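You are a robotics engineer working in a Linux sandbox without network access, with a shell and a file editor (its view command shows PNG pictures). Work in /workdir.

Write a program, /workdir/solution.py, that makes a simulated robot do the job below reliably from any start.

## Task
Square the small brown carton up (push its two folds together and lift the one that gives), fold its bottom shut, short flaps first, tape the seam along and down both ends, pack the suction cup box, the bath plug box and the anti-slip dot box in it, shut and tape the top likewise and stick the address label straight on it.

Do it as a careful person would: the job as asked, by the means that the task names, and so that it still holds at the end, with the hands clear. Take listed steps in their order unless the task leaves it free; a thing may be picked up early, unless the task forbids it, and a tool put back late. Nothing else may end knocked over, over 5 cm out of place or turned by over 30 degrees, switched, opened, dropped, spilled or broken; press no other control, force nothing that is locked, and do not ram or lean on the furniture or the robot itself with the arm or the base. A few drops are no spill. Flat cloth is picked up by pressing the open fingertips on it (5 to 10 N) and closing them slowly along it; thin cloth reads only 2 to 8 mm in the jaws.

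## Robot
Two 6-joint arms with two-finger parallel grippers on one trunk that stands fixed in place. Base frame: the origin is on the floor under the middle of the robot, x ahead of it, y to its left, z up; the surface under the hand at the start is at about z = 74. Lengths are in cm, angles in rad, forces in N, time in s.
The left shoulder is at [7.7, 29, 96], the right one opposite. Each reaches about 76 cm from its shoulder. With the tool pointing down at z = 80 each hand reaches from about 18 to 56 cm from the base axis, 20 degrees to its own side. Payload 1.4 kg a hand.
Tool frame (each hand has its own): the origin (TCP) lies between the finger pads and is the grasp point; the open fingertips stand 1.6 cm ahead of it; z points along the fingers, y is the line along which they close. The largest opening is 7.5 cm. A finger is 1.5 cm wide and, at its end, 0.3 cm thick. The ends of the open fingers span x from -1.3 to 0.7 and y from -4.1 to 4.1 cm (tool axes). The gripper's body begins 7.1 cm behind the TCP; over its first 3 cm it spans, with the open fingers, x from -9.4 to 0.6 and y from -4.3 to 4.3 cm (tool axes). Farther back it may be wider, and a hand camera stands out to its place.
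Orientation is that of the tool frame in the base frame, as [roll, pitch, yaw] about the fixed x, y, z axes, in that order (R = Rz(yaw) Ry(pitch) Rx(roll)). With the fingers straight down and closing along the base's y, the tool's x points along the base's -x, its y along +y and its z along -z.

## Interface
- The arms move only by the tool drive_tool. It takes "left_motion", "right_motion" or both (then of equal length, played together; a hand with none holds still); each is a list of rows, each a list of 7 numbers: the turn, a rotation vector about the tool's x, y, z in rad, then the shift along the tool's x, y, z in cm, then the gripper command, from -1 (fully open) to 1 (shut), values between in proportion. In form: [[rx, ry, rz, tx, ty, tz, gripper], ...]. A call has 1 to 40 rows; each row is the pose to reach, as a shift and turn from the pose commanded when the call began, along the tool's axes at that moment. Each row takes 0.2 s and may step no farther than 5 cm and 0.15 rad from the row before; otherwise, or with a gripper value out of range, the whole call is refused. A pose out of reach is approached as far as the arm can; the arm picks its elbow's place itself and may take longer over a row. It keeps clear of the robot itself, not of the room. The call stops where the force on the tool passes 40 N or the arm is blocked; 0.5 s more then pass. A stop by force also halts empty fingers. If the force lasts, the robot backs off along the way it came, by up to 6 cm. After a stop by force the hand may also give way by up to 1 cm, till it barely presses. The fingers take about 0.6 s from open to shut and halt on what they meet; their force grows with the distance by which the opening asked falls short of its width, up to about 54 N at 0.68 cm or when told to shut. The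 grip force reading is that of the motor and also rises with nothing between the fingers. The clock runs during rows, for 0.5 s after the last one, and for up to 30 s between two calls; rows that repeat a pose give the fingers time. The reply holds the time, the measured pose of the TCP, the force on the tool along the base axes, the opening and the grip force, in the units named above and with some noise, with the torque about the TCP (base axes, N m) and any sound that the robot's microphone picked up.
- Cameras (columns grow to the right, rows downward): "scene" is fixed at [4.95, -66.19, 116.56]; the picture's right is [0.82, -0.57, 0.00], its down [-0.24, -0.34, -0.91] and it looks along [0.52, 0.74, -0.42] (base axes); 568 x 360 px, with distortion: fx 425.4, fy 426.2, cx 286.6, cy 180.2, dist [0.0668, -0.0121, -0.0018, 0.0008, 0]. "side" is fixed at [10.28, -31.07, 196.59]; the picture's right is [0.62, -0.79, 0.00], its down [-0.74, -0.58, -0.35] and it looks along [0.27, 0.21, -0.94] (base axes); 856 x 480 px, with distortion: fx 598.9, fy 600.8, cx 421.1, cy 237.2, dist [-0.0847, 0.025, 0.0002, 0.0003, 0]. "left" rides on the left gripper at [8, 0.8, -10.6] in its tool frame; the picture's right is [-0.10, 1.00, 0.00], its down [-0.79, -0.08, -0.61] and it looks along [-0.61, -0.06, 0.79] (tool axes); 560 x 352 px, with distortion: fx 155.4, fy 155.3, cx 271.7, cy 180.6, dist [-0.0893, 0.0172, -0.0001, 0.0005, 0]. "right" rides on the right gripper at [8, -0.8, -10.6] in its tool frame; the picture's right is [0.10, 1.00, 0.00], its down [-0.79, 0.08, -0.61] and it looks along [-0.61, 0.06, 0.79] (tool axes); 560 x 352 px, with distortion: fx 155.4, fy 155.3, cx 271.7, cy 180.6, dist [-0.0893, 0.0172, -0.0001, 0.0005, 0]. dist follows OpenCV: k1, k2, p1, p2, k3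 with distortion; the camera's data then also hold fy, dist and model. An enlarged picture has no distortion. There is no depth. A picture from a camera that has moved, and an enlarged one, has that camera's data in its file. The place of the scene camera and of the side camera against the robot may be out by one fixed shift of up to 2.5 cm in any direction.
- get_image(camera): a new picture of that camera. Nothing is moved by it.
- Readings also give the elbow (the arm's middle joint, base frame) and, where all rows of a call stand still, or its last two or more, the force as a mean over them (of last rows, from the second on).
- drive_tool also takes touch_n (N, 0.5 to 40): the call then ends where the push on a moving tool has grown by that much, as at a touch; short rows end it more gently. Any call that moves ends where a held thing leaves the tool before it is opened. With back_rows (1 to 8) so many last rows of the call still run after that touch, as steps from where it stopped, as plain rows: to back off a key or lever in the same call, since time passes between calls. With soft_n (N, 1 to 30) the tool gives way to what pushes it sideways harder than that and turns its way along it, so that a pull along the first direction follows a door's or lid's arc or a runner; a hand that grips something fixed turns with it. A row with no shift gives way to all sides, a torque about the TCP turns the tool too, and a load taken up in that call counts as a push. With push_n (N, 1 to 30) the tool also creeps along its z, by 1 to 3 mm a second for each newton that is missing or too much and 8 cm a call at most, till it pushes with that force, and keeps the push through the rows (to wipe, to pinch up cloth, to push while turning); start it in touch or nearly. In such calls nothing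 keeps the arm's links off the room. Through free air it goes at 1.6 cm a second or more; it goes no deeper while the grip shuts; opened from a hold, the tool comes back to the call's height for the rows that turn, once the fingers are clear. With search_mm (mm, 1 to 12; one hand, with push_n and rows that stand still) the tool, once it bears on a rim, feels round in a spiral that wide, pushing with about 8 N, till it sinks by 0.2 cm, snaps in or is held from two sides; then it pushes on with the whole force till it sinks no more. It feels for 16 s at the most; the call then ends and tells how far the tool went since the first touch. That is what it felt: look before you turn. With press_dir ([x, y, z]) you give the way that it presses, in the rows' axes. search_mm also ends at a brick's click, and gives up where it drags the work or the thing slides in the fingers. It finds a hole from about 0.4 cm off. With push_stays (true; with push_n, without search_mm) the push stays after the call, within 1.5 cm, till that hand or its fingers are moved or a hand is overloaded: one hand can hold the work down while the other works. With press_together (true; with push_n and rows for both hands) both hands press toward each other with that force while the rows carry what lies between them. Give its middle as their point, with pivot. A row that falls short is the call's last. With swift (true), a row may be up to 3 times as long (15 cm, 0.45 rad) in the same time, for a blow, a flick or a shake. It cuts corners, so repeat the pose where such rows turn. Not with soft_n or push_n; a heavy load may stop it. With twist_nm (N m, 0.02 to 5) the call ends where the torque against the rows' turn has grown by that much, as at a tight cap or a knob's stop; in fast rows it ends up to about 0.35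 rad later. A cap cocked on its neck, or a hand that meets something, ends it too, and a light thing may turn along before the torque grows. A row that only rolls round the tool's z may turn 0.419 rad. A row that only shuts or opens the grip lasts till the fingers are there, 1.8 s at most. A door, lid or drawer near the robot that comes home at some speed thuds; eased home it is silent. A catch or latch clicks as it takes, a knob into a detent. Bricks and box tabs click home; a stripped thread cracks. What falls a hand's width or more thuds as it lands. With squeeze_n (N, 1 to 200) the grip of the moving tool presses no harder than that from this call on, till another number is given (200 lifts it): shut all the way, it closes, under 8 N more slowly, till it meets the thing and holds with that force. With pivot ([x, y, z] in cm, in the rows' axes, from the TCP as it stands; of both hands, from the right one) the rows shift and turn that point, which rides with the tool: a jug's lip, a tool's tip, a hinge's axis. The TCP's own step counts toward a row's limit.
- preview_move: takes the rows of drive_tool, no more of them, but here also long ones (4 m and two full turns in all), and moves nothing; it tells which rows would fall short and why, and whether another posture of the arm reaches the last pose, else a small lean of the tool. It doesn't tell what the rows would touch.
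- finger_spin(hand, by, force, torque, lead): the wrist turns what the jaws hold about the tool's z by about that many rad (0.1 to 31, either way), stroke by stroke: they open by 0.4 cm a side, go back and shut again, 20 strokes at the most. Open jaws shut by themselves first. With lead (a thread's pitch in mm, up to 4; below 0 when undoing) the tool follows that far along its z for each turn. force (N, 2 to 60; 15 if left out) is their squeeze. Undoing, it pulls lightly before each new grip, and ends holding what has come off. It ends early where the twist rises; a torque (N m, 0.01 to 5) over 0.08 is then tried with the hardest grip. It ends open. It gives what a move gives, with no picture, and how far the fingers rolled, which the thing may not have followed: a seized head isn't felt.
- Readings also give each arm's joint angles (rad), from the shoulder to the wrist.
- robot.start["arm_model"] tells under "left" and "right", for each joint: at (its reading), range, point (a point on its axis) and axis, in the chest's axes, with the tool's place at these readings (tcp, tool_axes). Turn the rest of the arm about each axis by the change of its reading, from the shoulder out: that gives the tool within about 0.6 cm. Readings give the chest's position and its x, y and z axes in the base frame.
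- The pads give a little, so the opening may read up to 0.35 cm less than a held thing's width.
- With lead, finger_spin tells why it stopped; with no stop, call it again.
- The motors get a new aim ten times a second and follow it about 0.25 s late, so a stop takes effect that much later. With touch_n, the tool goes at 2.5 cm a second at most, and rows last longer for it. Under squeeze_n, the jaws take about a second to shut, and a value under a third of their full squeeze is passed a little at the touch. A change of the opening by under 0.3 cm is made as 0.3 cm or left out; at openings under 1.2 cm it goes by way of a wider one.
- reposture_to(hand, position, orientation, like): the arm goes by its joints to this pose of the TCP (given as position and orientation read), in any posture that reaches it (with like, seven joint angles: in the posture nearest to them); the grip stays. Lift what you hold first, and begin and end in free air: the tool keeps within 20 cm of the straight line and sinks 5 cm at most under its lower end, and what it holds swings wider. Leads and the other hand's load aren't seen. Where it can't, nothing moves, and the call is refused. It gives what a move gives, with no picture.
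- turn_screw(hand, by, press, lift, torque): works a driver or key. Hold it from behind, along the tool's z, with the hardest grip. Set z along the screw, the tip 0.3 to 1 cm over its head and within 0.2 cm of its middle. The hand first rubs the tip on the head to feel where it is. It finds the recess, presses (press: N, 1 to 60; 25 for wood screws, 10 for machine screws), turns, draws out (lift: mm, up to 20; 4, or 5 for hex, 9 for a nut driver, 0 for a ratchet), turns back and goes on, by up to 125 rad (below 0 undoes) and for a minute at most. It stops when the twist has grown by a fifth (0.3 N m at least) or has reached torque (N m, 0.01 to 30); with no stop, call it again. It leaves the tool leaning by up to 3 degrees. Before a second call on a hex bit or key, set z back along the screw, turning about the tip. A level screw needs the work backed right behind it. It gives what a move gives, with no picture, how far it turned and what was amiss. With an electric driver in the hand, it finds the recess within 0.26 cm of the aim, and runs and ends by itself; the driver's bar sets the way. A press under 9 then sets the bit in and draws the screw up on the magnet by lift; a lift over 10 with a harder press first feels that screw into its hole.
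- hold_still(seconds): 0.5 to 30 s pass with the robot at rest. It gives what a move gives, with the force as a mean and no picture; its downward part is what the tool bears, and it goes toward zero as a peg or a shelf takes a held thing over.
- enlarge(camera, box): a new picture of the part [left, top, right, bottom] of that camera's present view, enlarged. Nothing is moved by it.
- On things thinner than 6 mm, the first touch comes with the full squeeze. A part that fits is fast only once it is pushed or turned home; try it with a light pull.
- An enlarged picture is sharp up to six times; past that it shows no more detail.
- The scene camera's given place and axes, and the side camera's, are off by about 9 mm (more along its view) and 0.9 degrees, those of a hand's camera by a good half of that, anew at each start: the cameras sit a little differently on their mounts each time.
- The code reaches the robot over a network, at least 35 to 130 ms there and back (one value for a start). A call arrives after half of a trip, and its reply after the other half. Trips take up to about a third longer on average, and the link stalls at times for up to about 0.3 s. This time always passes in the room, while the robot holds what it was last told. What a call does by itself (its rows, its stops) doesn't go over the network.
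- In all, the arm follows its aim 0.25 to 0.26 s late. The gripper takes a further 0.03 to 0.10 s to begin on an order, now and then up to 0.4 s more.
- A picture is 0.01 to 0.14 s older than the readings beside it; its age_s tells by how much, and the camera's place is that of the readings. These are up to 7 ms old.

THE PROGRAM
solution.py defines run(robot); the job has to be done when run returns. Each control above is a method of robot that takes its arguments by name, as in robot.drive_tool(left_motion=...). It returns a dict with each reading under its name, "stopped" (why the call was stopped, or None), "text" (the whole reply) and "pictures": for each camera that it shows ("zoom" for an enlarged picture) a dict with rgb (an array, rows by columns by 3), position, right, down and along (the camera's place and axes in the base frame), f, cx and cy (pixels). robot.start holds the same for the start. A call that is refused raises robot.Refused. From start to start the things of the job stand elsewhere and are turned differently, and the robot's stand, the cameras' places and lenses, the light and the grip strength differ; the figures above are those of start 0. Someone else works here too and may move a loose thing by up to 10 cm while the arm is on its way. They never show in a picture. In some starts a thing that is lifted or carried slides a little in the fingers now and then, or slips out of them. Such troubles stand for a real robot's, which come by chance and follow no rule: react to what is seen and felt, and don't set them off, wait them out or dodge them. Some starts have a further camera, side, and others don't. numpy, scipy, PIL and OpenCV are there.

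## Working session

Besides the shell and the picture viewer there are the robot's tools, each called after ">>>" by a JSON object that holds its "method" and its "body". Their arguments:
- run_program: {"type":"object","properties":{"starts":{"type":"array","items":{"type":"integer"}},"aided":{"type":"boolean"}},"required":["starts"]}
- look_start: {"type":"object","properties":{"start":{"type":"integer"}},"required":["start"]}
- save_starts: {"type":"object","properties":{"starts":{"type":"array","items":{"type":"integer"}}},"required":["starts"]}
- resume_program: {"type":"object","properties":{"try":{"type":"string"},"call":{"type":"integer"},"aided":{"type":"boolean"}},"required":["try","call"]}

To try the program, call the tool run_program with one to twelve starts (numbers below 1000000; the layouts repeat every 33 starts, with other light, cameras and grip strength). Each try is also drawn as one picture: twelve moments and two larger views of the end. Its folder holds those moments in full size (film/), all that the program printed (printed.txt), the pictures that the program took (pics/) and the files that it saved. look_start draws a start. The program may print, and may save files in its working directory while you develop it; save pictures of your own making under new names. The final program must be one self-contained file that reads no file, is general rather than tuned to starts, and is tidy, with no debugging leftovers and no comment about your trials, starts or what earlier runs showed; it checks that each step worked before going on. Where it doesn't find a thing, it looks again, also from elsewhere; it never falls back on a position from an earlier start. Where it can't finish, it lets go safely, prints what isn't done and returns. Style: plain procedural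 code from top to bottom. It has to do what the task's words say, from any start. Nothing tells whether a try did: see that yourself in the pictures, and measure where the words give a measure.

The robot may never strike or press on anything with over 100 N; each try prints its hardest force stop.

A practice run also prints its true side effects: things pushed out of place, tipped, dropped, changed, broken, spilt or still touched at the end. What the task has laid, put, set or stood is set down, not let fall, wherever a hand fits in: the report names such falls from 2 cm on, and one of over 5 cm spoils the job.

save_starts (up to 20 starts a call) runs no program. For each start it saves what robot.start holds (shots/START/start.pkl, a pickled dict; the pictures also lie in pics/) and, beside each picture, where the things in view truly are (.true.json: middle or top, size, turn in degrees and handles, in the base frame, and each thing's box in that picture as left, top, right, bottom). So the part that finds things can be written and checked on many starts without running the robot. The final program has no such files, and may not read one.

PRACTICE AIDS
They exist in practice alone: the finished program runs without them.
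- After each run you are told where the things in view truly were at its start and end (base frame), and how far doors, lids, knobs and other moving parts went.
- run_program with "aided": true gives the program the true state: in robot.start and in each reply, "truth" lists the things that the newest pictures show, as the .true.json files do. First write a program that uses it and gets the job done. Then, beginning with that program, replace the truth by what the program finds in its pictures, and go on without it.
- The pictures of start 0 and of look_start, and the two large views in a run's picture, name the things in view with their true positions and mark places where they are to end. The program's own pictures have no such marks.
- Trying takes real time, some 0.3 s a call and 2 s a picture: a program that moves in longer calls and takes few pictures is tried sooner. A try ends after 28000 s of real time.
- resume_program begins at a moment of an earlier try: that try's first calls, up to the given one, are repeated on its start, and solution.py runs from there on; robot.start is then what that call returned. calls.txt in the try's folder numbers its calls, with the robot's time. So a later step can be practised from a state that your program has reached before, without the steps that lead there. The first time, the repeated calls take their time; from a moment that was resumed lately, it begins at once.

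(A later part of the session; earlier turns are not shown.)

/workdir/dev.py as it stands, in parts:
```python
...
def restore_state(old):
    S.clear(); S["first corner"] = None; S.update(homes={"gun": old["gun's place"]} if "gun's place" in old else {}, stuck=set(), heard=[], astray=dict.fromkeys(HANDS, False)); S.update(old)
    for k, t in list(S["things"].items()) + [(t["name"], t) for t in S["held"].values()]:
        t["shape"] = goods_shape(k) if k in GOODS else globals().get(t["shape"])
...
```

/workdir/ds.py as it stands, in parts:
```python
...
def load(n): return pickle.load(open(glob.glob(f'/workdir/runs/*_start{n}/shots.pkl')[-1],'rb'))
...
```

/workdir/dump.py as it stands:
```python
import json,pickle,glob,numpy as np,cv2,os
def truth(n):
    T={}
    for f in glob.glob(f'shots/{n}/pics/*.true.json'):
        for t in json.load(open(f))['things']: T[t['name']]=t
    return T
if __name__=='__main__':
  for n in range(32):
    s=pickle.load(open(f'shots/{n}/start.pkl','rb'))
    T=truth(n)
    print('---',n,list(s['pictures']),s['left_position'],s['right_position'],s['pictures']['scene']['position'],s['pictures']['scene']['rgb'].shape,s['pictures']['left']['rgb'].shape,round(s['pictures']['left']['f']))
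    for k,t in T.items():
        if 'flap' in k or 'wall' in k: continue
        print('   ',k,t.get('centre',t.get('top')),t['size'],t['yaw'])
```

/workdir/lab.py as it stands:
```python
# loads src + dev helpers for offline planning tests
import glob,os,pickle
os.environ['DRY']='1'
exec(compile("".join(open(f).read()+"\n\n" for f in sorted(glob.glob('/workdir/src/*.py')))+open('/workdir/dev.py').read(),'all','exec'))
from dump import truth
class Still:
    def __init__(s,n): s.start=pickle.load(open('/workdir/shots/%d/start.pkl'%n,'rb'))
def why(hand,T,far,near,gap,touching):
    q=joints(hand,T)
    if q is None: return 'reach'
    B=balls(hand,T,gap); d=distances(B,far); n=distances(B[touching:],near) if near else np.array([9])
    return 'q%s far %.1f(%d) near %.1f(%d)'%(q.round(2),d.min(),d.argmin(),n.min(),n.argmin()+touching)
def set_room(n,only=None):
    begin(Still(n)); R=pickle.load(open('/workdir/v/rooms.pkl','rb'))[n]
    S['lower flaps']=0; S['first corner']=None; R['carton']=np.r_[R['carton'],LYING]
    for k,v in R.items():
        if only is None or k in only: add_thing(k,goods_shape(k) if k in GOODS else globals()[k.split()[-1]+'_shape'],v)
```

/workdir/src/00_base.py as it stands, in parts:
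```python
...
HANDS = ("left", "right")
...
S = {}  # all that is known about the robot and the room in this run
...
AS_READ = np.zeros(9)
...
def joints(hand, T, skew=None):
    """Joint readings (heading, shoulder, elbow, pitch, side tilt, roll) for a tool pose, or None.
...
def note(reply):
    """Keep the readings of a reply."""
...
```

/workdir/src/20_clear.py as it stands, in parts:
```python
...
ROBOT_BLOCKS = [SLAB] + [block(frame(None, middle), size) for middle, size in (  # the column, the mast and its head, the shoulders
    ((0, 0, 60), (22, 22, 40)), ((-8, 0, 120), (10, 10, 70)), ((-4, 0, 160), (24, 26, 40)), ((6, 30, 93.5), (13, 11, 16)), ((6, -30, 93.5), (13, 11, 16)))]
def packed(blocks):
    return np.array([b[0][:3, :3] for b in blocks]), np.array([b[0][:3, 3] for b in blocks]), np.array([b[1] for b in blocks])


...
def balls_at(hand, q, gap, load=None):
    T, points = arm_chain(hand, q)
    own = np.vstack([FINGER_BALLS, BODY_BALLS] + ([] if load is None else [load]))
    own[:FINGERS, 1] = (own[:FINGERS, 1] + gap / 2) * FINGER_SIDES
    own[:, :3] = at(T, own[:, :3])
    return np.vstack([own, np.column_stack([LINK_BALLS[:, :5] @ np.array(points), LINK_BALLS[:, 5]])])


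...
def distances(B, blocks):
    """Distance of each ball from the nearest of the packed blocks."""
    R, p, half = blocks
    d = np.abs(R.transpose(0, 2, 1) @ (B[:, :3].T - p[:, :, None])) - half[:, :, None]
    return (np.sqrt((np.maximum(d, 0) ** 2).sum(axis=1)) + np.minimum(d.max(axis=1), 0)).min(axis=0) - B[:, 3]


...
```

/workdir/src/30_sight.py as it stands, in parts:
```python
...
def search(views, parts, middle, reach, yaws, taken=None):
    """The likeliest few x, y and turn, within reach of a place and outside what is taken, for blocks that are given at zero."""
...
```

```bash
cd /workdir && cat src/20_clear.py
```

```text
# ---------------------------------------------------------------- keeping clear
# A hand and its arm are a set of balls (x, y, z, radius); the things of the room are blocks (pose, half sizes).

FINGER_BALLS = np.repeat([  # y is counted outward from the pad
    (-0.4, 0.1, 1.35, 0.25), (0.35, 0.1, 1.35, 0.25), (0.2, 0.3, -1.0, 0.4), (-2.0, 0.25, -0.5, 0.4),
    (-3.7, 0.45, -2.6, 0.5), (-0.1, 0.7, -3.3, 0.7), (-5.5, 0.7, -4.0, 0.7), (-8.5, 0.9, -5.3, 0.9),
    (-0.5, 1.1, -5.4, 1.1), (-3.5, 1.1, -5.2, 1.1)], 2, axis=0)
FINGER_SIDES = np.tile((1, -1), len(FINGER_BALLS) // 2)
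BODY_BALLS = np.array([(x, y, -8.5, 2.0) for x in (-1.3, -4.4, -7.5) for y in (-2.4, 0, 2.4)]
                      + [(-4.4, 0, z, 3.1) for z in (-11.5, -14, -16.5, -19)]
                      + [(0.5, 0, -11.7, 1.0), (3, 0, -11.7, 1.0), (5.5, 0, -11.7, 1.0), (8.4, 0, -11.4, 2.3)])
LINK_BALLS = np.array([(0, 0, 0.5, 0.5, 0, 3.6), (0, 0, 0.4, 0.2, 0.4, 3.0)]  # shares of the arm's five points, and radius
                      + [(0, 0, 0, 0.6, 0.4, 3.1), (0, 0, 0, 0.3, 0.7, 3.1), (0, 0, -0.2, 0.33, 0.87, 1.6)]
                      + [(0, 1 - t, t, 0, 0, 4.0 if t else 6.0) for t in np.linspace(0, 1, 7)] + [(0.2, 0.8, 0, 0, 0, 5.8), (0.4, 0.6, 0, 0, 0, 4.4)])
TIPS, FINGERS = 8, len(FINGER_BALLS)  # so many of a hand's first balls are its fingertips and its fingers
SLAB = block(frame(None, (0, 0, 82.9)), (32.8, 87, 6.6))  # the arms stand on it
ROBOT_BLOCKS = [SLAB] + [block(frame(None, middle), size) for middle, size in (  # the column, the mast and its head, the shoulders
    ((0, 0, 60), (22, 22, 40)), ((-8, 0, 120), (10, 10, 70)), ((-4, 0, 160), (24, 26, 40)), ((6, 30, 93.5), (13, 11, 16)), ((6, -30, 93.5), (13, 11, 16)))]


def packed(blocks):
    return np.array([b[0][:3, :3] for b in blocks]), np.array([b[0][:3, 3] for b in blocks]), np.array([b[1] for b in blocks])


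def room(*left_out, more=()):
    """All that a hand must keep clear of, but for the named things; blocks without a colour stand in for a thing of many parts."""
    things = [parts_of(name) for name in S["things"] if name not in left_out]
    return packed([*ROBOT_BLOCKS, *more] + [part for parts in things for part in [part for part in parts if not part[2]] or parts])


def fixtures(*left_out):
    """The room without the things that can be moved out of the way."""
    return room("carton", *GOODS.keys() - S["stuck"], *left_out)


def cubes(B):
    """Blocks round those balls that are near the table."""
    return [block(frame(None, ball[:3]), [2 * ball[3]] * 3) for ball in B if ball[2] - ball[3] < TABLE + 5]


def balls_at(hand, q, gap, load=None):
    T, points = arm_chain(hand, q)
    own = np.vstack([FINGER_BALLS, BODY_BALLS] + ([] if load is None else [load]))
    own[:FINGERS, 1] = (own[:FINGERS, 1] + gap / 2) * FINGER_SIDES
    own[:, :3] = at(T, own[:, :3])
    return np.vstack([own, np.column_stack([LINK_BALLS[:, :5] @ np.array(points), LINK_BALLS[:, 5]])])


def balls(hand, T, gap=0.0, load=None):
    """Balls of a hand, its load and its arm in the base frame."""
    return balls_at(hand, reached(hand, T), gap, load)


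def distances(B, blocks):
    """Distance of each ball from the nearest of the packed blocks."""
    R, p, half = blocks
    d = np.abs(R.transpose(0, 2, 1) @ (B[:, :3].T - p[:, :, None])) - half[:, :, None]
    return (np.sqrt((np.maximum(d, 0) ** 2).sum(axis=1)) + np.minimum(d.max(axis=1), 0)).min(axis=0) - B[:, 3]


def between(A, B):
    """Least distance between two sets of balls."""
    return float((np.linalg.norm(A[:, None, :3] - B[None, :, :3], axis=2) - A[:, None, 3] - B[None, :, 3]).min())


def margin(hand, T, far, near=None, gap=0.0, touching=TIPS, load=None):
    """Room to spare at a pose in cm, where 0.1 rad to a joint's limit counts as 1 cm. The first balls may touch `near`."""
    spare = 10 * slack(hand, T)
    if spare < 0:
        return spare - 2
    if T[0, 3] < 28:  # the robot keeps a hand off its body as if the fingers were open
        spare = min(spare, distances(balls(hand, T, 7.5), packed(ROBOT_BLOCKS)).min() - 0.3)
    B = balls(hand, T, gap, load)
    spare = min(spare, distances(B, far).min())
    return spare if near is None else min(spare, distances(B[touching:], near).min())


def leanings(most, rolls=range(0, 360, 30)):
    """Orientations of a tool that points down, leaning by up to `most` degrees."""
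    found = []
    for lean in range(0, most + 1, 15):
        for way in range(0, 360, 30 if lean else 360):
            tilt = turn((cos(way), sin(way), 0), lean)
            found += [tilt @ tool((0, 0, 0), -UP, (cos(roll), sin(roll), 0))[:3, :3] for roll in rolls]
    return found


def tip_at(point, R, local=TIP):
    return frame(R, point - R @ local)


def other(hand):
    return HANDS[1 - HANDS.index(hand)]


def standing(hand):
    """Balls of a hand where it is now."""
    return balls(hand, S["pose"][hand], S["gap"][hand], S["load"].get(hand))


def spare_room(B, blocks, partner):
    """Distance of each ball from the blocks and from the other arm's balls."""
    apart_from = (np.linalg.norm(B[:, None, :3] - partner[None, :, :3], axis=2) - partner[:, 3]).min(axis=1) - B[:, 3] - 1
    return np.minimum(distances(B, blocks), apart_from)


def free_way(hand, a, b, ends, gap, blocks, wanted):
    """Whether the straight way between two sets of joint angles keeps clear; less is asked near the tight `ends`."""
    load, partner = S["load"].get(hand), standing(other(hand))
    marks = [(B, spare_room(B, blocks, partner)) for B in (balls_at(hand, q, gap, load) for q in ends)]
    count = int(np.abs((b - a) * vec(50, 50, 40, 25, 20, 12)).sum() / 2.0) + 1
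    for i in sorted(range(1, count + 1), key=lambda i: -(i & -i)):
        B = balls_at(hand, a + (b - a) * i / count, gap, load)
        need = np.min([had - 0.3 + wanted / 20 * np.linalg.norm(B[:, :3] - M[:, :3], axis=1) for M, had in marks], axis=0)
        if (spare_room(B, blocks, partner) < np.minimum(need, wanted)).any():
            return False
    return True


def within_limits(q, spare=0.02):
    return np.clip(q, JOINT_LOW + spare, JOINT_HIGH - spare)


def route(hand, start, goal, gap, blocks, wanted):
    """Joint angles on a free way from one pose to another, if there is one: straight, or else from two random trees."""
    ends = [within_limits(reached(hand, T)) for T in (start, goal)]
    if free_way(hand, *ends, ends, gap, blocks, wanted):
        return ends
    dice = np.random.default_rng(0)
    trees = [[(q, None)] for q in ends]
    low, high = within_limits(vec(-1.6, -0.6, 0.6, -9, -1.3, -9), 0.08), within_limits(vec(1.6, 1.5, 2.7, 9, 1.3, 9), 0.08)
    for step in range(1200):
        tree, facing = trees[step % 2], trees[1 - step % 2]
        aim = dice.uniform(low, high) if step % 3 == 0 else np.clip(tree[dice.integers(len(tree))][0] + dice.normal(0, 0.3, 6), low, high)
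        node = min(tree, key=lambda n: np.abs(n[0] - aim).sum())
        q = node[0] + (aim - node[0]) * min(1.0, dice.uniform(0.1, 0.5) / (np.abs(aim - node[0]).max() + 1e-9))
        if not free_way(hand, node[0], q, ends, gap, blocks, wanted):
            continue
        tree.append((q, node))
        meeting = min(facing, key=lambda n: np.abs(n[0] - q).sum())
        if free_way(hand, q, meeting[0], ends, gap, blocks, wanted):
            halves = [[], []]
            for half, node in zip(halves, (tree[-1], meeting)):
                while node:
                    half.append(node[0])
                    node = node[1]
            way = halves[step % 2][::-1] + halves[1 - step % 2]
            kept = [0]
            while kept[-1] < len(way) - 1:
                i = kept[-1]
                kept.append(next(j for j in range(len(way) - 1, i, -1) if j == i + 1 or free_way(hand, way[i], way[j], ends, gap, blocks, wanted)))
            return [way[i] for i in kept]
    return None


def withdraw(robot, hand):
    """Take a hand a short way off from what it is near, with its fingers as they are."""
    blocks, partner, gap = room(), standing(other(hand)), S["gap"][hand]
    start = within_limits(reached(hand, S["pose"][hand]))
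    steps = np.random.default_rng(0).normal(0, 1, (1000, 6)) * np.linspace(0, 0.3, 1000)[:, None] * vec(0.5, 0.7, 1, 1, 0.6, 0.3)

    def worth(q):
        B = balls_at(hand, q, gap, S["load"].get(hand))
        return min(3.0, spare_room(B, blocks, partner).min()) + B[0, 2] / 20 - np.abs((q - start) * vec(3, 2, 1.5, 1, 1.5, 1)).sum() / 2

    goal = next((q for q in sorted(within_limits(start + steps), key=worth, reverse=True) if free_way(hand, start, q, [start], gap, blocks, 1.5)), start)
    relaxed = S["aim"][hand] if hand in S["held"] else S["pose"][hand]
    drive(robot, {hand: line(S["aim"][hand], relaxed) + joint_path(hand, relaxed, arm_chain(hand, goal)[0], 2.0, 0.1)})


def travel(robot, hand, goal, grip=None):
    """Take a hand to a pose through free air."""
    gap = S["gap"][hand] if grip is None else max(S["gap"][hand], (1 - grip) * 3.75)
    for wanted in (2.5, 0.8, 0.7):
        if wanted < 0.8:
            withdraw(robot, hand)
        way = route(hand, S["aim"][hand], goal, gap, room(), wanted)
        if way:
            poses = [S["aim"][hand]] + [arm_chain(hand, q)[0] for q in way[1:]]
            renew_command(robot, hand)
            reply = drive(robot, {hand: [T for A, B in zip(poses, poses[1:]) for T in joint_path(hand, A, B)]}, None if grip is None else {hand: grip})
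            if apart(S["aim"][hand], poses[-1])[0] < 3.5:
                return
            if reply["stopped"]:
                raise Failed("the %s hand was stopped on its way" % hand)
    raise Failed("the %s hand finds no free way" % hand)


def park(robot, hand, keep_from):
    """Take a hand out of the way of some balls."""
    side, blocks, load = np.sign(ARM_BASE[hand][1]), room(), S["load"].get(hand)
    poses = [tool((x, side * y, z), -UP, (-1, 0, 0)) for z in (99, 104) for y in (33, 27, 40) for x in (30, 25, 20)]
    poses = [T for T in poses if slack(hand, T) > 0.1]
    travel(robot, hand, max(poses, key=lambda T: min(3.0, distances(balls(hand, T, 7.5, load), blocks).min()) + min(15, between(balls(hand, T, 7.5, load), keep_from)) / 5))


def make_way(robot, hand, *poses):
    """Park the other hand if it stands near where this one is to go."""
    B = np.vstack([balls(hand, T, 7.5, S["load"].get(hand)) for T in poses])
    if between(B, standing(other(hand))) < 9:
        park(robot, other(hand), B)


def travel_both(robot, goals, grips):
    order = sorted(HANDS, key=lambda hand: -between(balls(hand, goals[hand], 7.5), standing(other(hand))))
    make_way(robot, order[0], goals[order[0]])
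    for hand in order:
        travel(robot, hand, goals[hand], grips[hand])
```

```bash
cd /workdir && cat src/37_hold.py; grep -l "robot's body" runs/0[5-8]*/log.txt
```

```text
# ---------------------------------------------------------------- picking up and setting down
# A grip is the tool's pose in the frame of a thing's foot.


def handling(name):
    """A thing's width between the fingers, the squeeze for it, its weight and its outline as balls in the frame of its foot."""
    if name == "gun":
        return HANDLE_WIDE, 200, GUN_WEIGHT, GUN_BALLS
    long, wide, high = GOODS[name][1]
    return wide, 12, 0.4, np.array([(x * (long - high) / 2, y * (wide - high) / 2, high / 2, 0.6 * high) for x in (-1, -0.5, 0, 0.5, 1) for y in (-1, 1)])


def outline(name, F):
    B = handling(name)[3]
    return np.column_stack([at(F, B[:, :3]), B[:, 3]])


def opening(name):
    return min(7.5, handling(name)[0] + 4)


def around(name):
    """The room round a thing that is to be gripped; the fingers may come close to the table."""
    return room(name, "table", more=[block(frame(None, (0, 0, TABLE - 11)), (300, 300, 20))])


def grip_room(hand, name, place, grip, far):
    """The room to spare for taking a thing from a place or setting it down there."""
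    T, spare = on_table(place) @ grip, 2.0
    for by in (0, -5 * T[:3, 2], 5 * UP, -3 * T[:3, 2], -1.5 * T[:3, 2]):
        spare = min(spare, margin(hand, shifted(T, by), far, None, opening(name))) if spare > 0 else spare
    return spare


def carrying(hand, F, force=(0, 0, 0), point=(0, 0, 0)):
    """The pose to command so that a held thing's foot stands at F and a point of it pushes with a force."""
    T, lift = F @ grip_of(hand), UP * handling(S["held"][hand]["name"])[2]
    return bearing(hand, T, force + lift, at(inv(T) @ F, point), cross(F[:3, :3] @ (CENTRE_OF_WEIGHT - point), lift) / 100)


def tip_over(robot, hand, name):
    """Tilt a gripped box that stands on its narrow side till it sinks onto a broad one."""
    (_, wide, high), far, T = GOODS[name][1], around(name), S["aim"][hand]
    place = vec(*T[:2, 3], numbers_of(name)[2])

    def tilted(spin, way, share, back=0.0):
        edge = frame(None, (0, way * high / 2, 0))
        F = on_table(place + (0, 0, spin * share)) @ edge @ frame(turn((-way, 0, 0), 50 * share)) @ inv(edge)
        return F @ inv(on_table(place)) @ T @ frame(None, (0, 0, -back))

    def worth(option):
        return min(1.5, *[margin(hand, tilted(*option, *stage), far, None, high + 1) for stage in ((0.5, 0), (1, 0), (1, 5))]) - abs(option[0]) / 100

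    spin, way = max(product(range(-90, 91, 30), (1, -1)), key=worth)
    log("! tip", spin, way, worth((spin, way)))  #DEV
    move(robot, hand, *[tilted(spin, way, share) for share in np.linspace(0.2, 1, 5)], cm=1, rad=0.07)
    set_grip(robot, hand, gap_command(high + 1), squeeze_n=200)
    move(robot, hand, tilted(spin, way, 1, 5), cm=0.7)
    numbers_of(name)[:] = *at(on_table(place + (0, 0, spin)), (0, way * (wide + high) / 2, 0))[:2], place[2] + spin


def grasp(robot, hand, name, grip):
    """Close the fingers on a thing."""
    width, squeeze, _, _ = handling(name)
    for tries_left in (2, 1, 0):
        T = on_table(numbers_of(name)) @ grip
        make_way(robot, hand, T)
        travel(robot, hand, shifted(T, -T[:3, 2] * 5), gap_command(opening(name)))
        if stayed(robot, name):
            break
        log("! moved", name, numbers_of(name))  #DEV
        if not tries_left or grip_room(hand, name, numbers_of(name), grip, around(name)) < -0.5:
            raise Failed("the %s was moved" % name)
    F = on_table(numbers_of(name))
    S["homes"].setdefault(name, numbers_of(name).copy())
    move(robot, hand, F @ grip @ frame(None, (0, 0, -4)))
    settle(robot, hand, F @ grip)
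    set_grip(robot, hand, SHUT, 6, squeeze_n=squeeze)
    state(robot, "gripped", [hand])  #DEV
    if name in GOODS and abs(S["gap"][hand] - GOODS[name][1][2]) < 0.7:
        tip_over(robot, hand, name)
        raise Failed("the %s stood on its side" % name)
    if abs(S["gap"][hand] - width) > 0.8:
        set_grip(robot, hand, gap_command(opening(name)), squeeze_n=200)
        raise Failed("the fingers missed the %s" % name)
    grip = frame(grip[:3, :3], at(inv(F), S["pose"][hand][:3, 3]) * vec(1, 0, 1) + grip[:3, 3] * vec(0, 1, 0))
    S["held"][hand] = dict(S["things"].pop(name), name=name, grip=grip)
    S["load"][hand] = outline(name, inv(grip))


def take(robot, hand, name, grip):
    grasp(robot, hand, name, grip)
    move(robot, hand, *[carrying(hand, on_table(S["held"][hand]["numbers"], height)) for height in (0, 4)])


def lost(hand):
    return S["gap"][hand] < handling(S["held"][hand]["name"])[0] - 1


def grip_of(hand):
    if lost(hand):
        raise Failed("the %s slipped from the fingers" % S["held"][hand]["name"])
    return S["held"][hand]["grip"]


def see_grip(robot, hand, least=0.0):
    """See how a held thing sits in the fingers; tells whether it has slid by more than `least` cm, and takes note of it then."""
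    held, load = S["held"][hand], S["load"].pop(hand)
    views = [snapshot(robot, camera) for camera in S["cameras"] if camera != other(hand)]
    views = [dict(view, hidden=arms_in(view)) for view in views]
    S["load"][hand] = load
    T, parts = S["pose"][hand], [(inv(grip_of(hand)) @ inv(on_table(np.zeros(3))) @ P, half, kind) for P, half, kind in held["shape"](np.zeros(3))]
    guesses = [(1 - abs(rise) / 40, np.r_[0, 0, 0, T[2, :3] * rise]) for rise in ((0, -1.5, 1.5, -3) if held["name"] == "gun" else (0,))]
    best_fit(views, "in hand", lambda numbers: [(T @ nudge(numbers) @ P, half, kind) for P, half, kind in parts], guesses, (0.7, 4, 0.7, 0.7, 0.05, 0.7))
    keep_look(robot, "in hand", views, hand)  #DEV
    seen = S["things"].pop("in hand")
    grip = held["grip"] @ inv(nudge(seen["numbers"]))
    slid = seen["share"] > 0.4 and np.linalg.norm((inv(grip) - inv(held["grip"]))[:3, 3]) > least
    if slid:
        held["grip"] = grip
    return slid


def release(robot, hand, gap):
    """Open the fingers; what they held counts as lying on the table under them."""
    held = S["held"].pop(hand)
    F = S["pose"][hand] @ inv(held["grip"])
    add_thing(held["name"], held["shape"], (*F[:2, 3], yaw_of(F[:3, 0])))
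    del S["load"][hand]
    set_grip(robot, hand, gap_command(gap), squeeze_n=200)


def let_go(robot, hand):
    release(robot, hand, opening(S["held"][hand]["name"]))
    move(robot, hand, S["aim"][hand] @ frame(None, (0, 0, -5)))


def set_down(robot, hand, place):
    make_way(robot, hand, on_table(place) @ grip_of(hand))
    travel(robot, hand, carrying(hand, on_table(place, 4)))
    move(robot, hand, carrying(hand, on_table(place, 0.5)), on_table(place) @ grip_of(hand), cm=1.2)
    let_go(robot, hand)


def track(start, end):
    """Places on the straight way between two."""
    return [start + vec(*(end - start)[:2], wrap(end[2] - start[2])) * t for t in np.linspace(0, 1, 9)]


def slides(grip):
    """A thing that is gripped far from its middle stays on the table."""
    return abs(grip[0, 3]) > 10


def slide(robot, hand, place):
    poses = [on_table(step) @ grip_of(hand) for step in track(S["held"][hand]["numbers"], place)]
    make_way(robot, hand, *poses)
    move(robot, hand, *poses, cm=1.5)
    settle(robot, hand, poses[-1], 0.4)
    let_go(robot, hand)


def shifting_room(hand, name, place, grip, far):
    """The room to spare for bringing a thing to a place."""
    spare = grip_room(hand, name, place, grip, far)
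    if spare > 0 and slides(grip):
        places, beside_it = track(numbers_of(name), place), room(name, "table")
        clear = [distances(outline(name, on_table(step)), beside_it).min() for step in places]
        spare = min(min(clear) + 1 - min(clear[0], clear[-1], 1.5), *[grip_room(hand, name, step, grip, far) for step in places])
    return spare


def shift(robot, name, grips, places):
    """Move a thing to the best of some places, which come with a liking each; grips come with a hand and a liking each."""
    def ease(spare):
        return 4 * min(spare, 0.8) + spare / 2 if spare > 0 else -np.inf

    far, best = around(name), (-np.inf,)
    places = sorted(places, key=lambda pair: -pair[1])
    feet = np.array([on_table(place) for place, _ in places]).reshape(-1, 4, 4)
    for hand, grip, bonus in sorted(grips, key=lambda option: -option[2]):
        start = ease(grip_room(hand, name, numbers_of(name), grip, far))
        for place, liking in compress(places, within_reach(hand, feet @ grip)):
            if start + liking + bonus <= best[0]:
                break
            worth = min(start, ease(shifting_room(hand, name, place, grip, far))) + liking + bonus
            if worth > best[0]:
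                best = worth, hand, grip, place
                S["dev"] = "ease %.1f bonus %.1f" % (worth - liking - bonus, bonus)  #DEV
    if len(best) == 1:
        S["stuck"].add(name)
        raise Failed("the %s is out of reach" % name)
    _, hand, grip, place = best
    log("! shift", name, hand, S["dev"], numbers_of(name).round(), place.round(), "slide" * int(slides(grip)))  #DEV
    (grasp if slides(grip) else take)(robot, hand, name, grip)
    (slide if slides(grip) else set_down)(robot, hand, place)
    look(robot, name)


def box_grip(name, sign, along, lean, tilt):
    """Tool pose across a box."""
    height = GOODS[name][1][2] - 0.2 - abs(lean) / 90
    return frame(turn((1, 0, 0), tilt), (sign * along, 0, height)) @ tool((0, 0, 0), (sign * sin(lean), 0, -cos(lean)), (sign, 0, 0))


def pass_box(robot, name, liking):
    """Move a box to the free place that a function likes best; where that gives nothing, the box must not lie."""
    far, places = room(name, "table"), []
    for x, y in product(range(14, 66, 3), range(-58, 60, 3)):
        for place in [vec(x, y, yaw) for yaw in range(0, 180, 30) if over_table((x, y, 0)) > 4.5]:
            worth = distances(outline(name, on_table(place)), far).min() > 2 and liking(place)
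            places += [(place + (0, 0, half_turn), worth) for half_turn in (0, 180) if worth]
    grips = [(hand, box_grip(name, sign, along, lean, tilt), -abs(along) / 5 - abs(lean) / 60 - abs(tilt) / 12)
             for hand, sign, along, lean, tilt in product(HANDS, (1, -1), (0, 2, -2), (0, 15, -15, 30, -30, -45, -60), (0, 15, -15, 25, -25))]
    shift(robot, name, grips, places)


def clear_away(robot, blocks):
    """Move the boxes out of some blocks; one that cannot be got at counts as stuck in the next tries."""
    zone = packed(blocks)

    def clearance(name, place):
        return distances(outline(name, on_table(place)), zone).min()

    def liking(name, place):
        return clearance(name, place) > 2.5 and 5 + min(clearance(name, place), 8) / 8 - np.hypot(*(place - numbers_of(name))[:2]) / 25

    for name in sorted((name for name in GOODS if name in S["things"].keys() - S["stuck"]), key=lambda name: -clearance(name, numbers_of(name))):
        if clearance(name, numbers_of(name)) < 1:
            look(robot, name)
            pass_box(robot, name, lambda place: liking(name, place))
runs/073_start209/log.txt
runs/074_start260/log.txt
runs/078_start266/log.txt
runs/079_start266/log.txt
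runs/082_start359/log.txt
runs/083_start341/log.txt
```

```bash
cd /workdir && export OMP_NUM_THREADS=1; grep "robot's body" runs/07[3-9]*/log.txt runs/082*/log.txt | cut -c1-230 | head -20; cat > k61.py <<'E'
exec(open('/workdir/lab.py').read())
import sys,re,glob
np.set_printoptions(precision=1,suppress=True,linewidth=200)
for d in sorted(glob.glob('/workdir/runs/'+sys.argv[1])):
    try:
        n,old=pickle.load(open(sorted(glob.glob(d+'/ck_s[2-9].pkl'))[0],'rb')); restore_state(old)
        rec=pickle.load(open(d+'/rec.pkl','rb'))
    except Exception as e: continue
    least=(9,); k=0
    for (n,name,kw,r_,a0),nx in zip(rec,rec[1:]):
        if name!='drive_tool': continue
        note(r_)
        for h in HANDS:
            q=joints(h,S['read'][h],AS_READ)
            if q is None or h+'_motion' not in kw: continue
            sk=S['skew'][h]; S['skew'][h]=AS_READ; B=balls_at(h,q,7.5); S['skew'][h]=sk
            D=distances(B,packed(ROBOT_BLOCKS))[:-2]; D2=distances(balls_at(h,q,7.5),packed(ROBOT_BLOCKS))[:-2]
            if re.search(h+" hand out of reach[^\n]*robot's body",r_['text']):
                k+=1
                if k<6: print(d[-12:],n,h,'BODY read %.1f true %.1f'%(D.min(),D2.min()),np.argsort(D)[:4],np.sort(D)[:4],B[D.argmin()],'gap',S['gap'][h])
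            else: least=min(least,(round(D.min(),1),round(D2.min(),1),n,h,int(D.argmin()),str(B[D.argmin()])))
    if least[0]<1.0: print(d[-12:],'  ok least',*least)
E
python k61.py '0[78][3-9]_start*'; python k61.py '082_start*'
```

```text
runs/073_start209/log.txt:   #76 drive_tool right hand out of reach, approached as far as the arm can: row 12 (row 12: the arm would meet the robot's body; short by 1.0 cm and 0.087 rad)
runs/074_start260/log.txt:   #69 drive_tool right hand out of reach, approached as far as the arm can: row 16 (row 16: the arm would meet the robot's body; short by 0.7 cm and 0.035 rad)
runs/074_start260/log.txt:   #80 drive_tool right hand out of reach, approached as far as the arm can: row 14 (row 14: the arm would meet the robot's body; short by 0.9 cm and 0.07 rad)
runs/074_start260/log.txt:   #94 drive_tool right hand out of reach, approached as far as the arm can: row 1 (row 1: the arm would meet the robot's body; short by 1.0 cm and 0.087 rad)
runs/074_start260/log.txt:   #107 drive_tool right hand out of reach, approached as far as the arm can: row 14 (row 14: the arm would meet the robot's body; short by 1.2 cm and 0.105 rad)
runs/078_start266/log.txt:   #458 drive_tool left hand out of reach, approached as far as the arm can: row 12 (row 12: the arm would meet the robot's body; short by 0.2 cm and 0.052 rad)
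runs/078_start266/log.txt:   #460 drive_tool left hand out of reach, approached as far as the arm can: row 1 (row 1: the arm would meet the robot's body; short by 0.8 cm and 0.035 rad)
runs/078_start266/log.txt:   #556 drive_tool left hand out of reach, approached as far as the arm can: row 14 (row 14: the arm would meet the robot's body; short by 0.2 cm and 0.052 rad)
runs/078_start266/log.txt:   #558 drive_tool left hand out of reach, approached as far as the arm can: row 1 (row 1: the arm would meet the robot's body; short by 1.0 cm and 0.035 rad)
runs/078_start266/log.txt:   #562 drive_tool left hand out of reach, approached as far as the arm can: row 2 (row 2: the arm would meet the robot's body; short by 0.4 cm and 0.0 rad)
runs/079_start266/log.txt:   #458 drive_tool left hand out of reach, approached as far as the arm can: row 20 (row 20: the arm would meet the robot's body; short by 0.3 cm and 0.105 rad)
runs/079_start266/log.txt:   #460 drive_tool left hand out of reach, approached as far as the arm can: row 1 (row 1: the arm would meet the robot's body; short by 1.0 cm and 0.035 rad)
runs/082_start359/log.txt:   #512 drive_tool right hand out of reach, approached as far as the arm can: row 18 (row 18: the arm would meet the robot's body; short by 0.8 cm and 0.07 rad)
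```

```bash
cd /workdir && export OMP_NUM_THREADS=1; sed -i 's/except Exception as e: continue/except Exception as e: print(d,repr(e)[:80]); continue/' k61.py; python k61.py '083_start*'; grep -n "rec" dev.py | head
```

```text
4:np.set_printoptions(precision=2, suppress=True, linewidth=200)
82:    pickle.dump(_REC, open("rec.pkl", "wb"))
```

```bash
cd /workdir && export OMP_NUM_THREADS=1; sed -n 1,100p dev.py
```

```text
# ======== DEV HARNESS ========
import pickle, os, time, sys, traceback
np.set_printoptions(precision=2, suppress=True, linewidth=200)
_LOG = []
DRY = os.environ.get('DRY')
_REC = []
def log(*a):
    _LOG.append(" ".join(("%.2f" % x) if isinstance(x, float) else str(x) for x in a))
class Dev:
    def __init__(self, robot, n=0):
        self.r = robot; self.n = n; self.start = robot.start; self.Refused = robot.Refused
        self.truth = {t["name"].replace("small brown carton ", ""): t for t in robot.start.get("truth", [])}
        self.t = robot.start.get("time", 0)
    def __getattr__(self, name):
        f = getattr(self.r, name)
        def call(**kw):
            self.n += 1
            r = f(**kw)
            if "truth" in r:
                self.truth = {t["name"].replace("small brown carton ", ""): t for t in r["truth"]}
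            self.t = r.get("time", self.t)
            _REC.append((self.n, name, {k: v for k, v in kw.items() if "motion" not in k}, {k: v for k, v in r.items() if k != "pictures"}, {h: S["aim"][h].copy() for h in S.get("aim", {})}))
            extra = [l for l in r["text"].split("\n") if l.split(":")[0] not in ("time", "chest position", "chest axes", "head pan, tilt") and not l.startswith(("left_", "right_")) and "joints allow" not in l and "stops so far" not in l]
            if name not in ("enlarge", "get_image", "preview_move") and extra:
                log("   #%d" % self.n, name, " | ".join(extra)[:260])
            return r
        return call
def state(robot, tag="", hands=HANDS):
    out = "#%d t%.0f %s" % (robot.n, robot.t, tag)
    for h in hands:
        P, A = S["pose"][h], S["aim"][h]
        out += " %s p%s e%s a%.1f F%s g%.1f" % (h[0].upper(), P[:3, 3].round(1), (P[:3, 3] - A[:3, 3]).round(1), math.degrees(apart(P, A)[1]), S["force"][h].round(0).astype(int), S["gap"][h])
    log(out)
def angles(robot):
    T = robot.truth
    g = lambda k: "%4.0f" % T[k]["now"] if k in T else "   ?"
    ins = T.get("inside", {})
    log("     wall", g("left wall"), g("right wall"), "| bot LRFB", *[g(s + " bottom flap") for s in ("left", "right", "front", "back")], "| top", *[g(s + " top flap") for s in ("left", "right", "front", "back")], "| in", ins.get("top"), ins.get("yaw"))
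def dev_project(cam, P):
    d = np.atleast_2d(P) - cam["position"]
    z = d @ cam["along"]
    return np.c_[cam["f"] * (d @ cam["right"]) / z + cam["cx"], cam["f"] * (d @ cam["down"]) / z + cam["cy"]], z
def snap(robot, tag, centre=None, size=22, cams=("scene",)):
    for c in cams:
        if c in HANDS:
            pic = robot.get_image(camera=c)["pictures"][c]
        else:
            cam = S["dev_cams"].get(c)
            if cam is None: continue
            uv, z = dev_project(cam, centre if centre is not None else S["dev_centre"])
            r = cam["f"] * size / z[0]
            H, W = cam["shape"][:2]
            box = [max(0, uv[0, 0] - r), max(0, uv[0, 1] - r * .62), min(W, uv[0, 0] + r), min(H, uv[0, 1] + r * .62)]
            try:
                pic = robot.enlarge(camera=c, box=[int(b) for b in box])["pictures"]["zoom"]
            except robot.Refused as e:
                log("snap refused", e); continue
        cv2.imwrite("s%03d_%s_%s.jpg" % (robot.n, tag, c), pic["rgb"][:, :, ::-1], [cv2.IMWRITE_JPEG_QUALITY, 92])
def checkpoint(robot, tag):
    keep = plain_state()
    pickle.dump((robot.n, keep), open("ck_%s.pkl" % tag, "wb"))
    _LOG[-1] += " ck %s call %d" % (tag, robot.n)
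def run(robot):
    t0 = time.time()
    if RESUME:
        n, old = pickle.loads(RESUME)
        restore_state(old)
        robot = Dev(robot, n)
        if not robot.truth:
            robot.preview_move(left_motion=[[0, 0, 0, 0, 0, 0, S["grip"]["left"]]])
    else:
        begin(robot)
        S["dev_cams"] = {c: dict({k: v for k, v in p.items() if k != "rgb"}, shape=p["rgb"].shape) for c, p in robot.start["pictures"].items()}
        robot = Dev(robot)
    try:
        experiment(robot)
    except Exception:
        log(traceback.format_exc()[-900:])
    log("real time %.0f s, calls %d, sim %.0f s" % (time.time() - t0, robot.n, robot.t))
    open("log.txt", "w").write("\n".join(_LOG) + "\n")
    pickle.dump(_REC, open("rec.pkl", "wb"))
def true_flat(robot):
    ins = robot.truth["inside"]
    R = turn(UP, ins["yaw"] + 90)
    p = vec(*ins["top"][:2], 74) + R[:, 0] * 4.5
    return frame(R, p)
def hzoom(robot, tag, hand, centre, size):
    pic = robot.get_image(camera=hand)["pictures"][hand]
    cam = {k: np.array(v) for k, v in pic.items() if k != "rgb"}
    uv, z = dev_project(cam, centre)
    r = cam["f"] * size / z[0]
    H, W = pic["rgb"].shape[:2]
    box = [max(0, uv[0, 0] - r), max(0, uv[0, 1] - r * .62), min(W, uv[0, 0] + r), min(H, uv[0, 1] + r * .62)]
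    pic = robot.enlarge(camera=hand, box=[int(b) for b in box])["pictures"]["zoom"]
    cv2.imwrite("s%03d_%s_%s.jpg" % (robot.n, tag, hand), pic["rgb"][:, :, ::-1], [cv2.IMWRITE_JPEG_QUALITY, 92])
def tr(robot, *names):
    for k, t in robot.truth.items():
        if any(n in k for n in names): log("     ", *[b for a, b in t.items() if a not in ("box", "size")], *(("in carton", at(inv(C), t["centre"]).round(1)) if k in GOODS and (C := true_carton(robot)[0]) is not None else ()))
def true_carton(robot):
```

```bash
cd /workdir && export OMP_NUM_THREADS=1; sed -i "s/ or h+'_motion' not in kw//; s/k<6/k<5/" k61.py; python k61.py '0[78][3-9]_start*' | cut -c1-170; python k61.py '082_start*'
```

```text
073_start209 76 right BODY read 0.1 true -0.1 [ 3  1 11  5] [0.1 0.1 0.2 0.3] [ 16.7 -29.2  81.5   0.2] gap 0.0
073_start209   ok least 0.1 -0.1 78 right 3 [ 16.7 -29.2  81.5   0.2]
073_start224   ok least 0.9 1.9 288 right 15 [ 10.5 -45.3  82.8   0.9]
074_start232   ok least -0.2 0.5 197 left 36 [14.6 25.5 96.4  2.3]
074_start233   ok least 0.8 0.6 310 left 17 [18.3 33.5 82.8  1.1]
/workdir/runs/074_start260 IndexError('list index out of range')
075_start276   ok least 0.3 1.3 537 left 15 [17.6 -8.1 86.5  0.9]
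075_start280   ok least 0.9 1.6 328 right 36 [18.9  1.7 88.2  2.3]
075_start283   ok least -0.1 1.8 233 left 36 [ 18.6 -10.5  86.4   2.3]
/workdir/runs/075_start293 IndexError('list index out of range')
/workdir/runs/076_start278 IndexError('list index out of range')
/workdir/runs/077_start278 IndexError('list index out of range')
078_start266 458 left BODY read -1.0 true -1.4 [47 28 48 46] [-1.  -0.4 -0.4  0.2] [ 15.3  36.7 100.8   4. ] gap 3.53
078_start266 460 left BODY read -1.0 true -1.4 [47 28 48 46] [-1.  -0.4 -0.4  0.2] [ 15.3  36.7 100.8   4. ] gap 4.62
078_start266 556 left BODY read -0.6 true -0.7 [48 30 47 31] [-0.6 -0.5 -0.4  0.1] [14.4 38.3 94.8  4. ] gap 3.53
078_start266 558 left BODY read -0.6 true -0.7 [48 30 47 31] [-0.6 -0.5 -0.4  0. ] [14.3 38.4 94.7  4. ] gap 4.62
078_start266   ok least -1.8 -2.3 484 left 48 [14.7 35.9 93.1  4. ]
079_start266 458 left BODY read 0.4 true 0.1 [36 34 35 33] [0.4 1.3 1.3 2.8] [19.1 38.8 85.6  2.3] gap 3.53
079_start266 460 left BODY read 0.4 true 0.1 [36 35 34 33] [0.4 1.4 1.4 2.9] [19.1 38.9 85.9  2.3] gap 4.62
079_start266   ok least 0.3 0.6 490 left 22 [18.1 45.  83.8  2. ]
083_start341 546 right BODY read 0.7 true 1.2 [15 19 13 26] [0.7 2.2 2.3 2.6] [  3.6 -45.1  85.4   0.9] gap 6.09
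083_start341 549 right BODY read 0.7 true 1.2 [15 19 13 26] [0.7 2.2 2.3 2.6] [  3.6 -45.1  85.4   0.9] gap 6.09
083_start341 550 right BODY read 0.5 true 1.0 [15 19 13 26] [0.5 2.  2.1 2.3] [  3.7 -44.9  85.2   0.9] gap 6.09
083_start341 551 right BODY read 0.5 true 1.0 [15 19 13 26] [0.5 2.  2.1 2.3] [  3.7 -44.9  85.2   0.9] gap 6.09
083_start341   ok least 0.2 0.7 575 right 15 [  3.7 -44.6  85.1   0.9]
/workdir/runs/082_start341 IndexError('list index out of range')
082_start359 512 right BODY read 0.5 true 1.0 [15 19 13 26] [0.5 2.  2.1 3.1] [ -1.7 -44.9  86.4   0.9] gap 6.08
082_start359   ok least 0.4 0.7 42 right 3 [ 17.1 -26.7  80.2   0.2]
```

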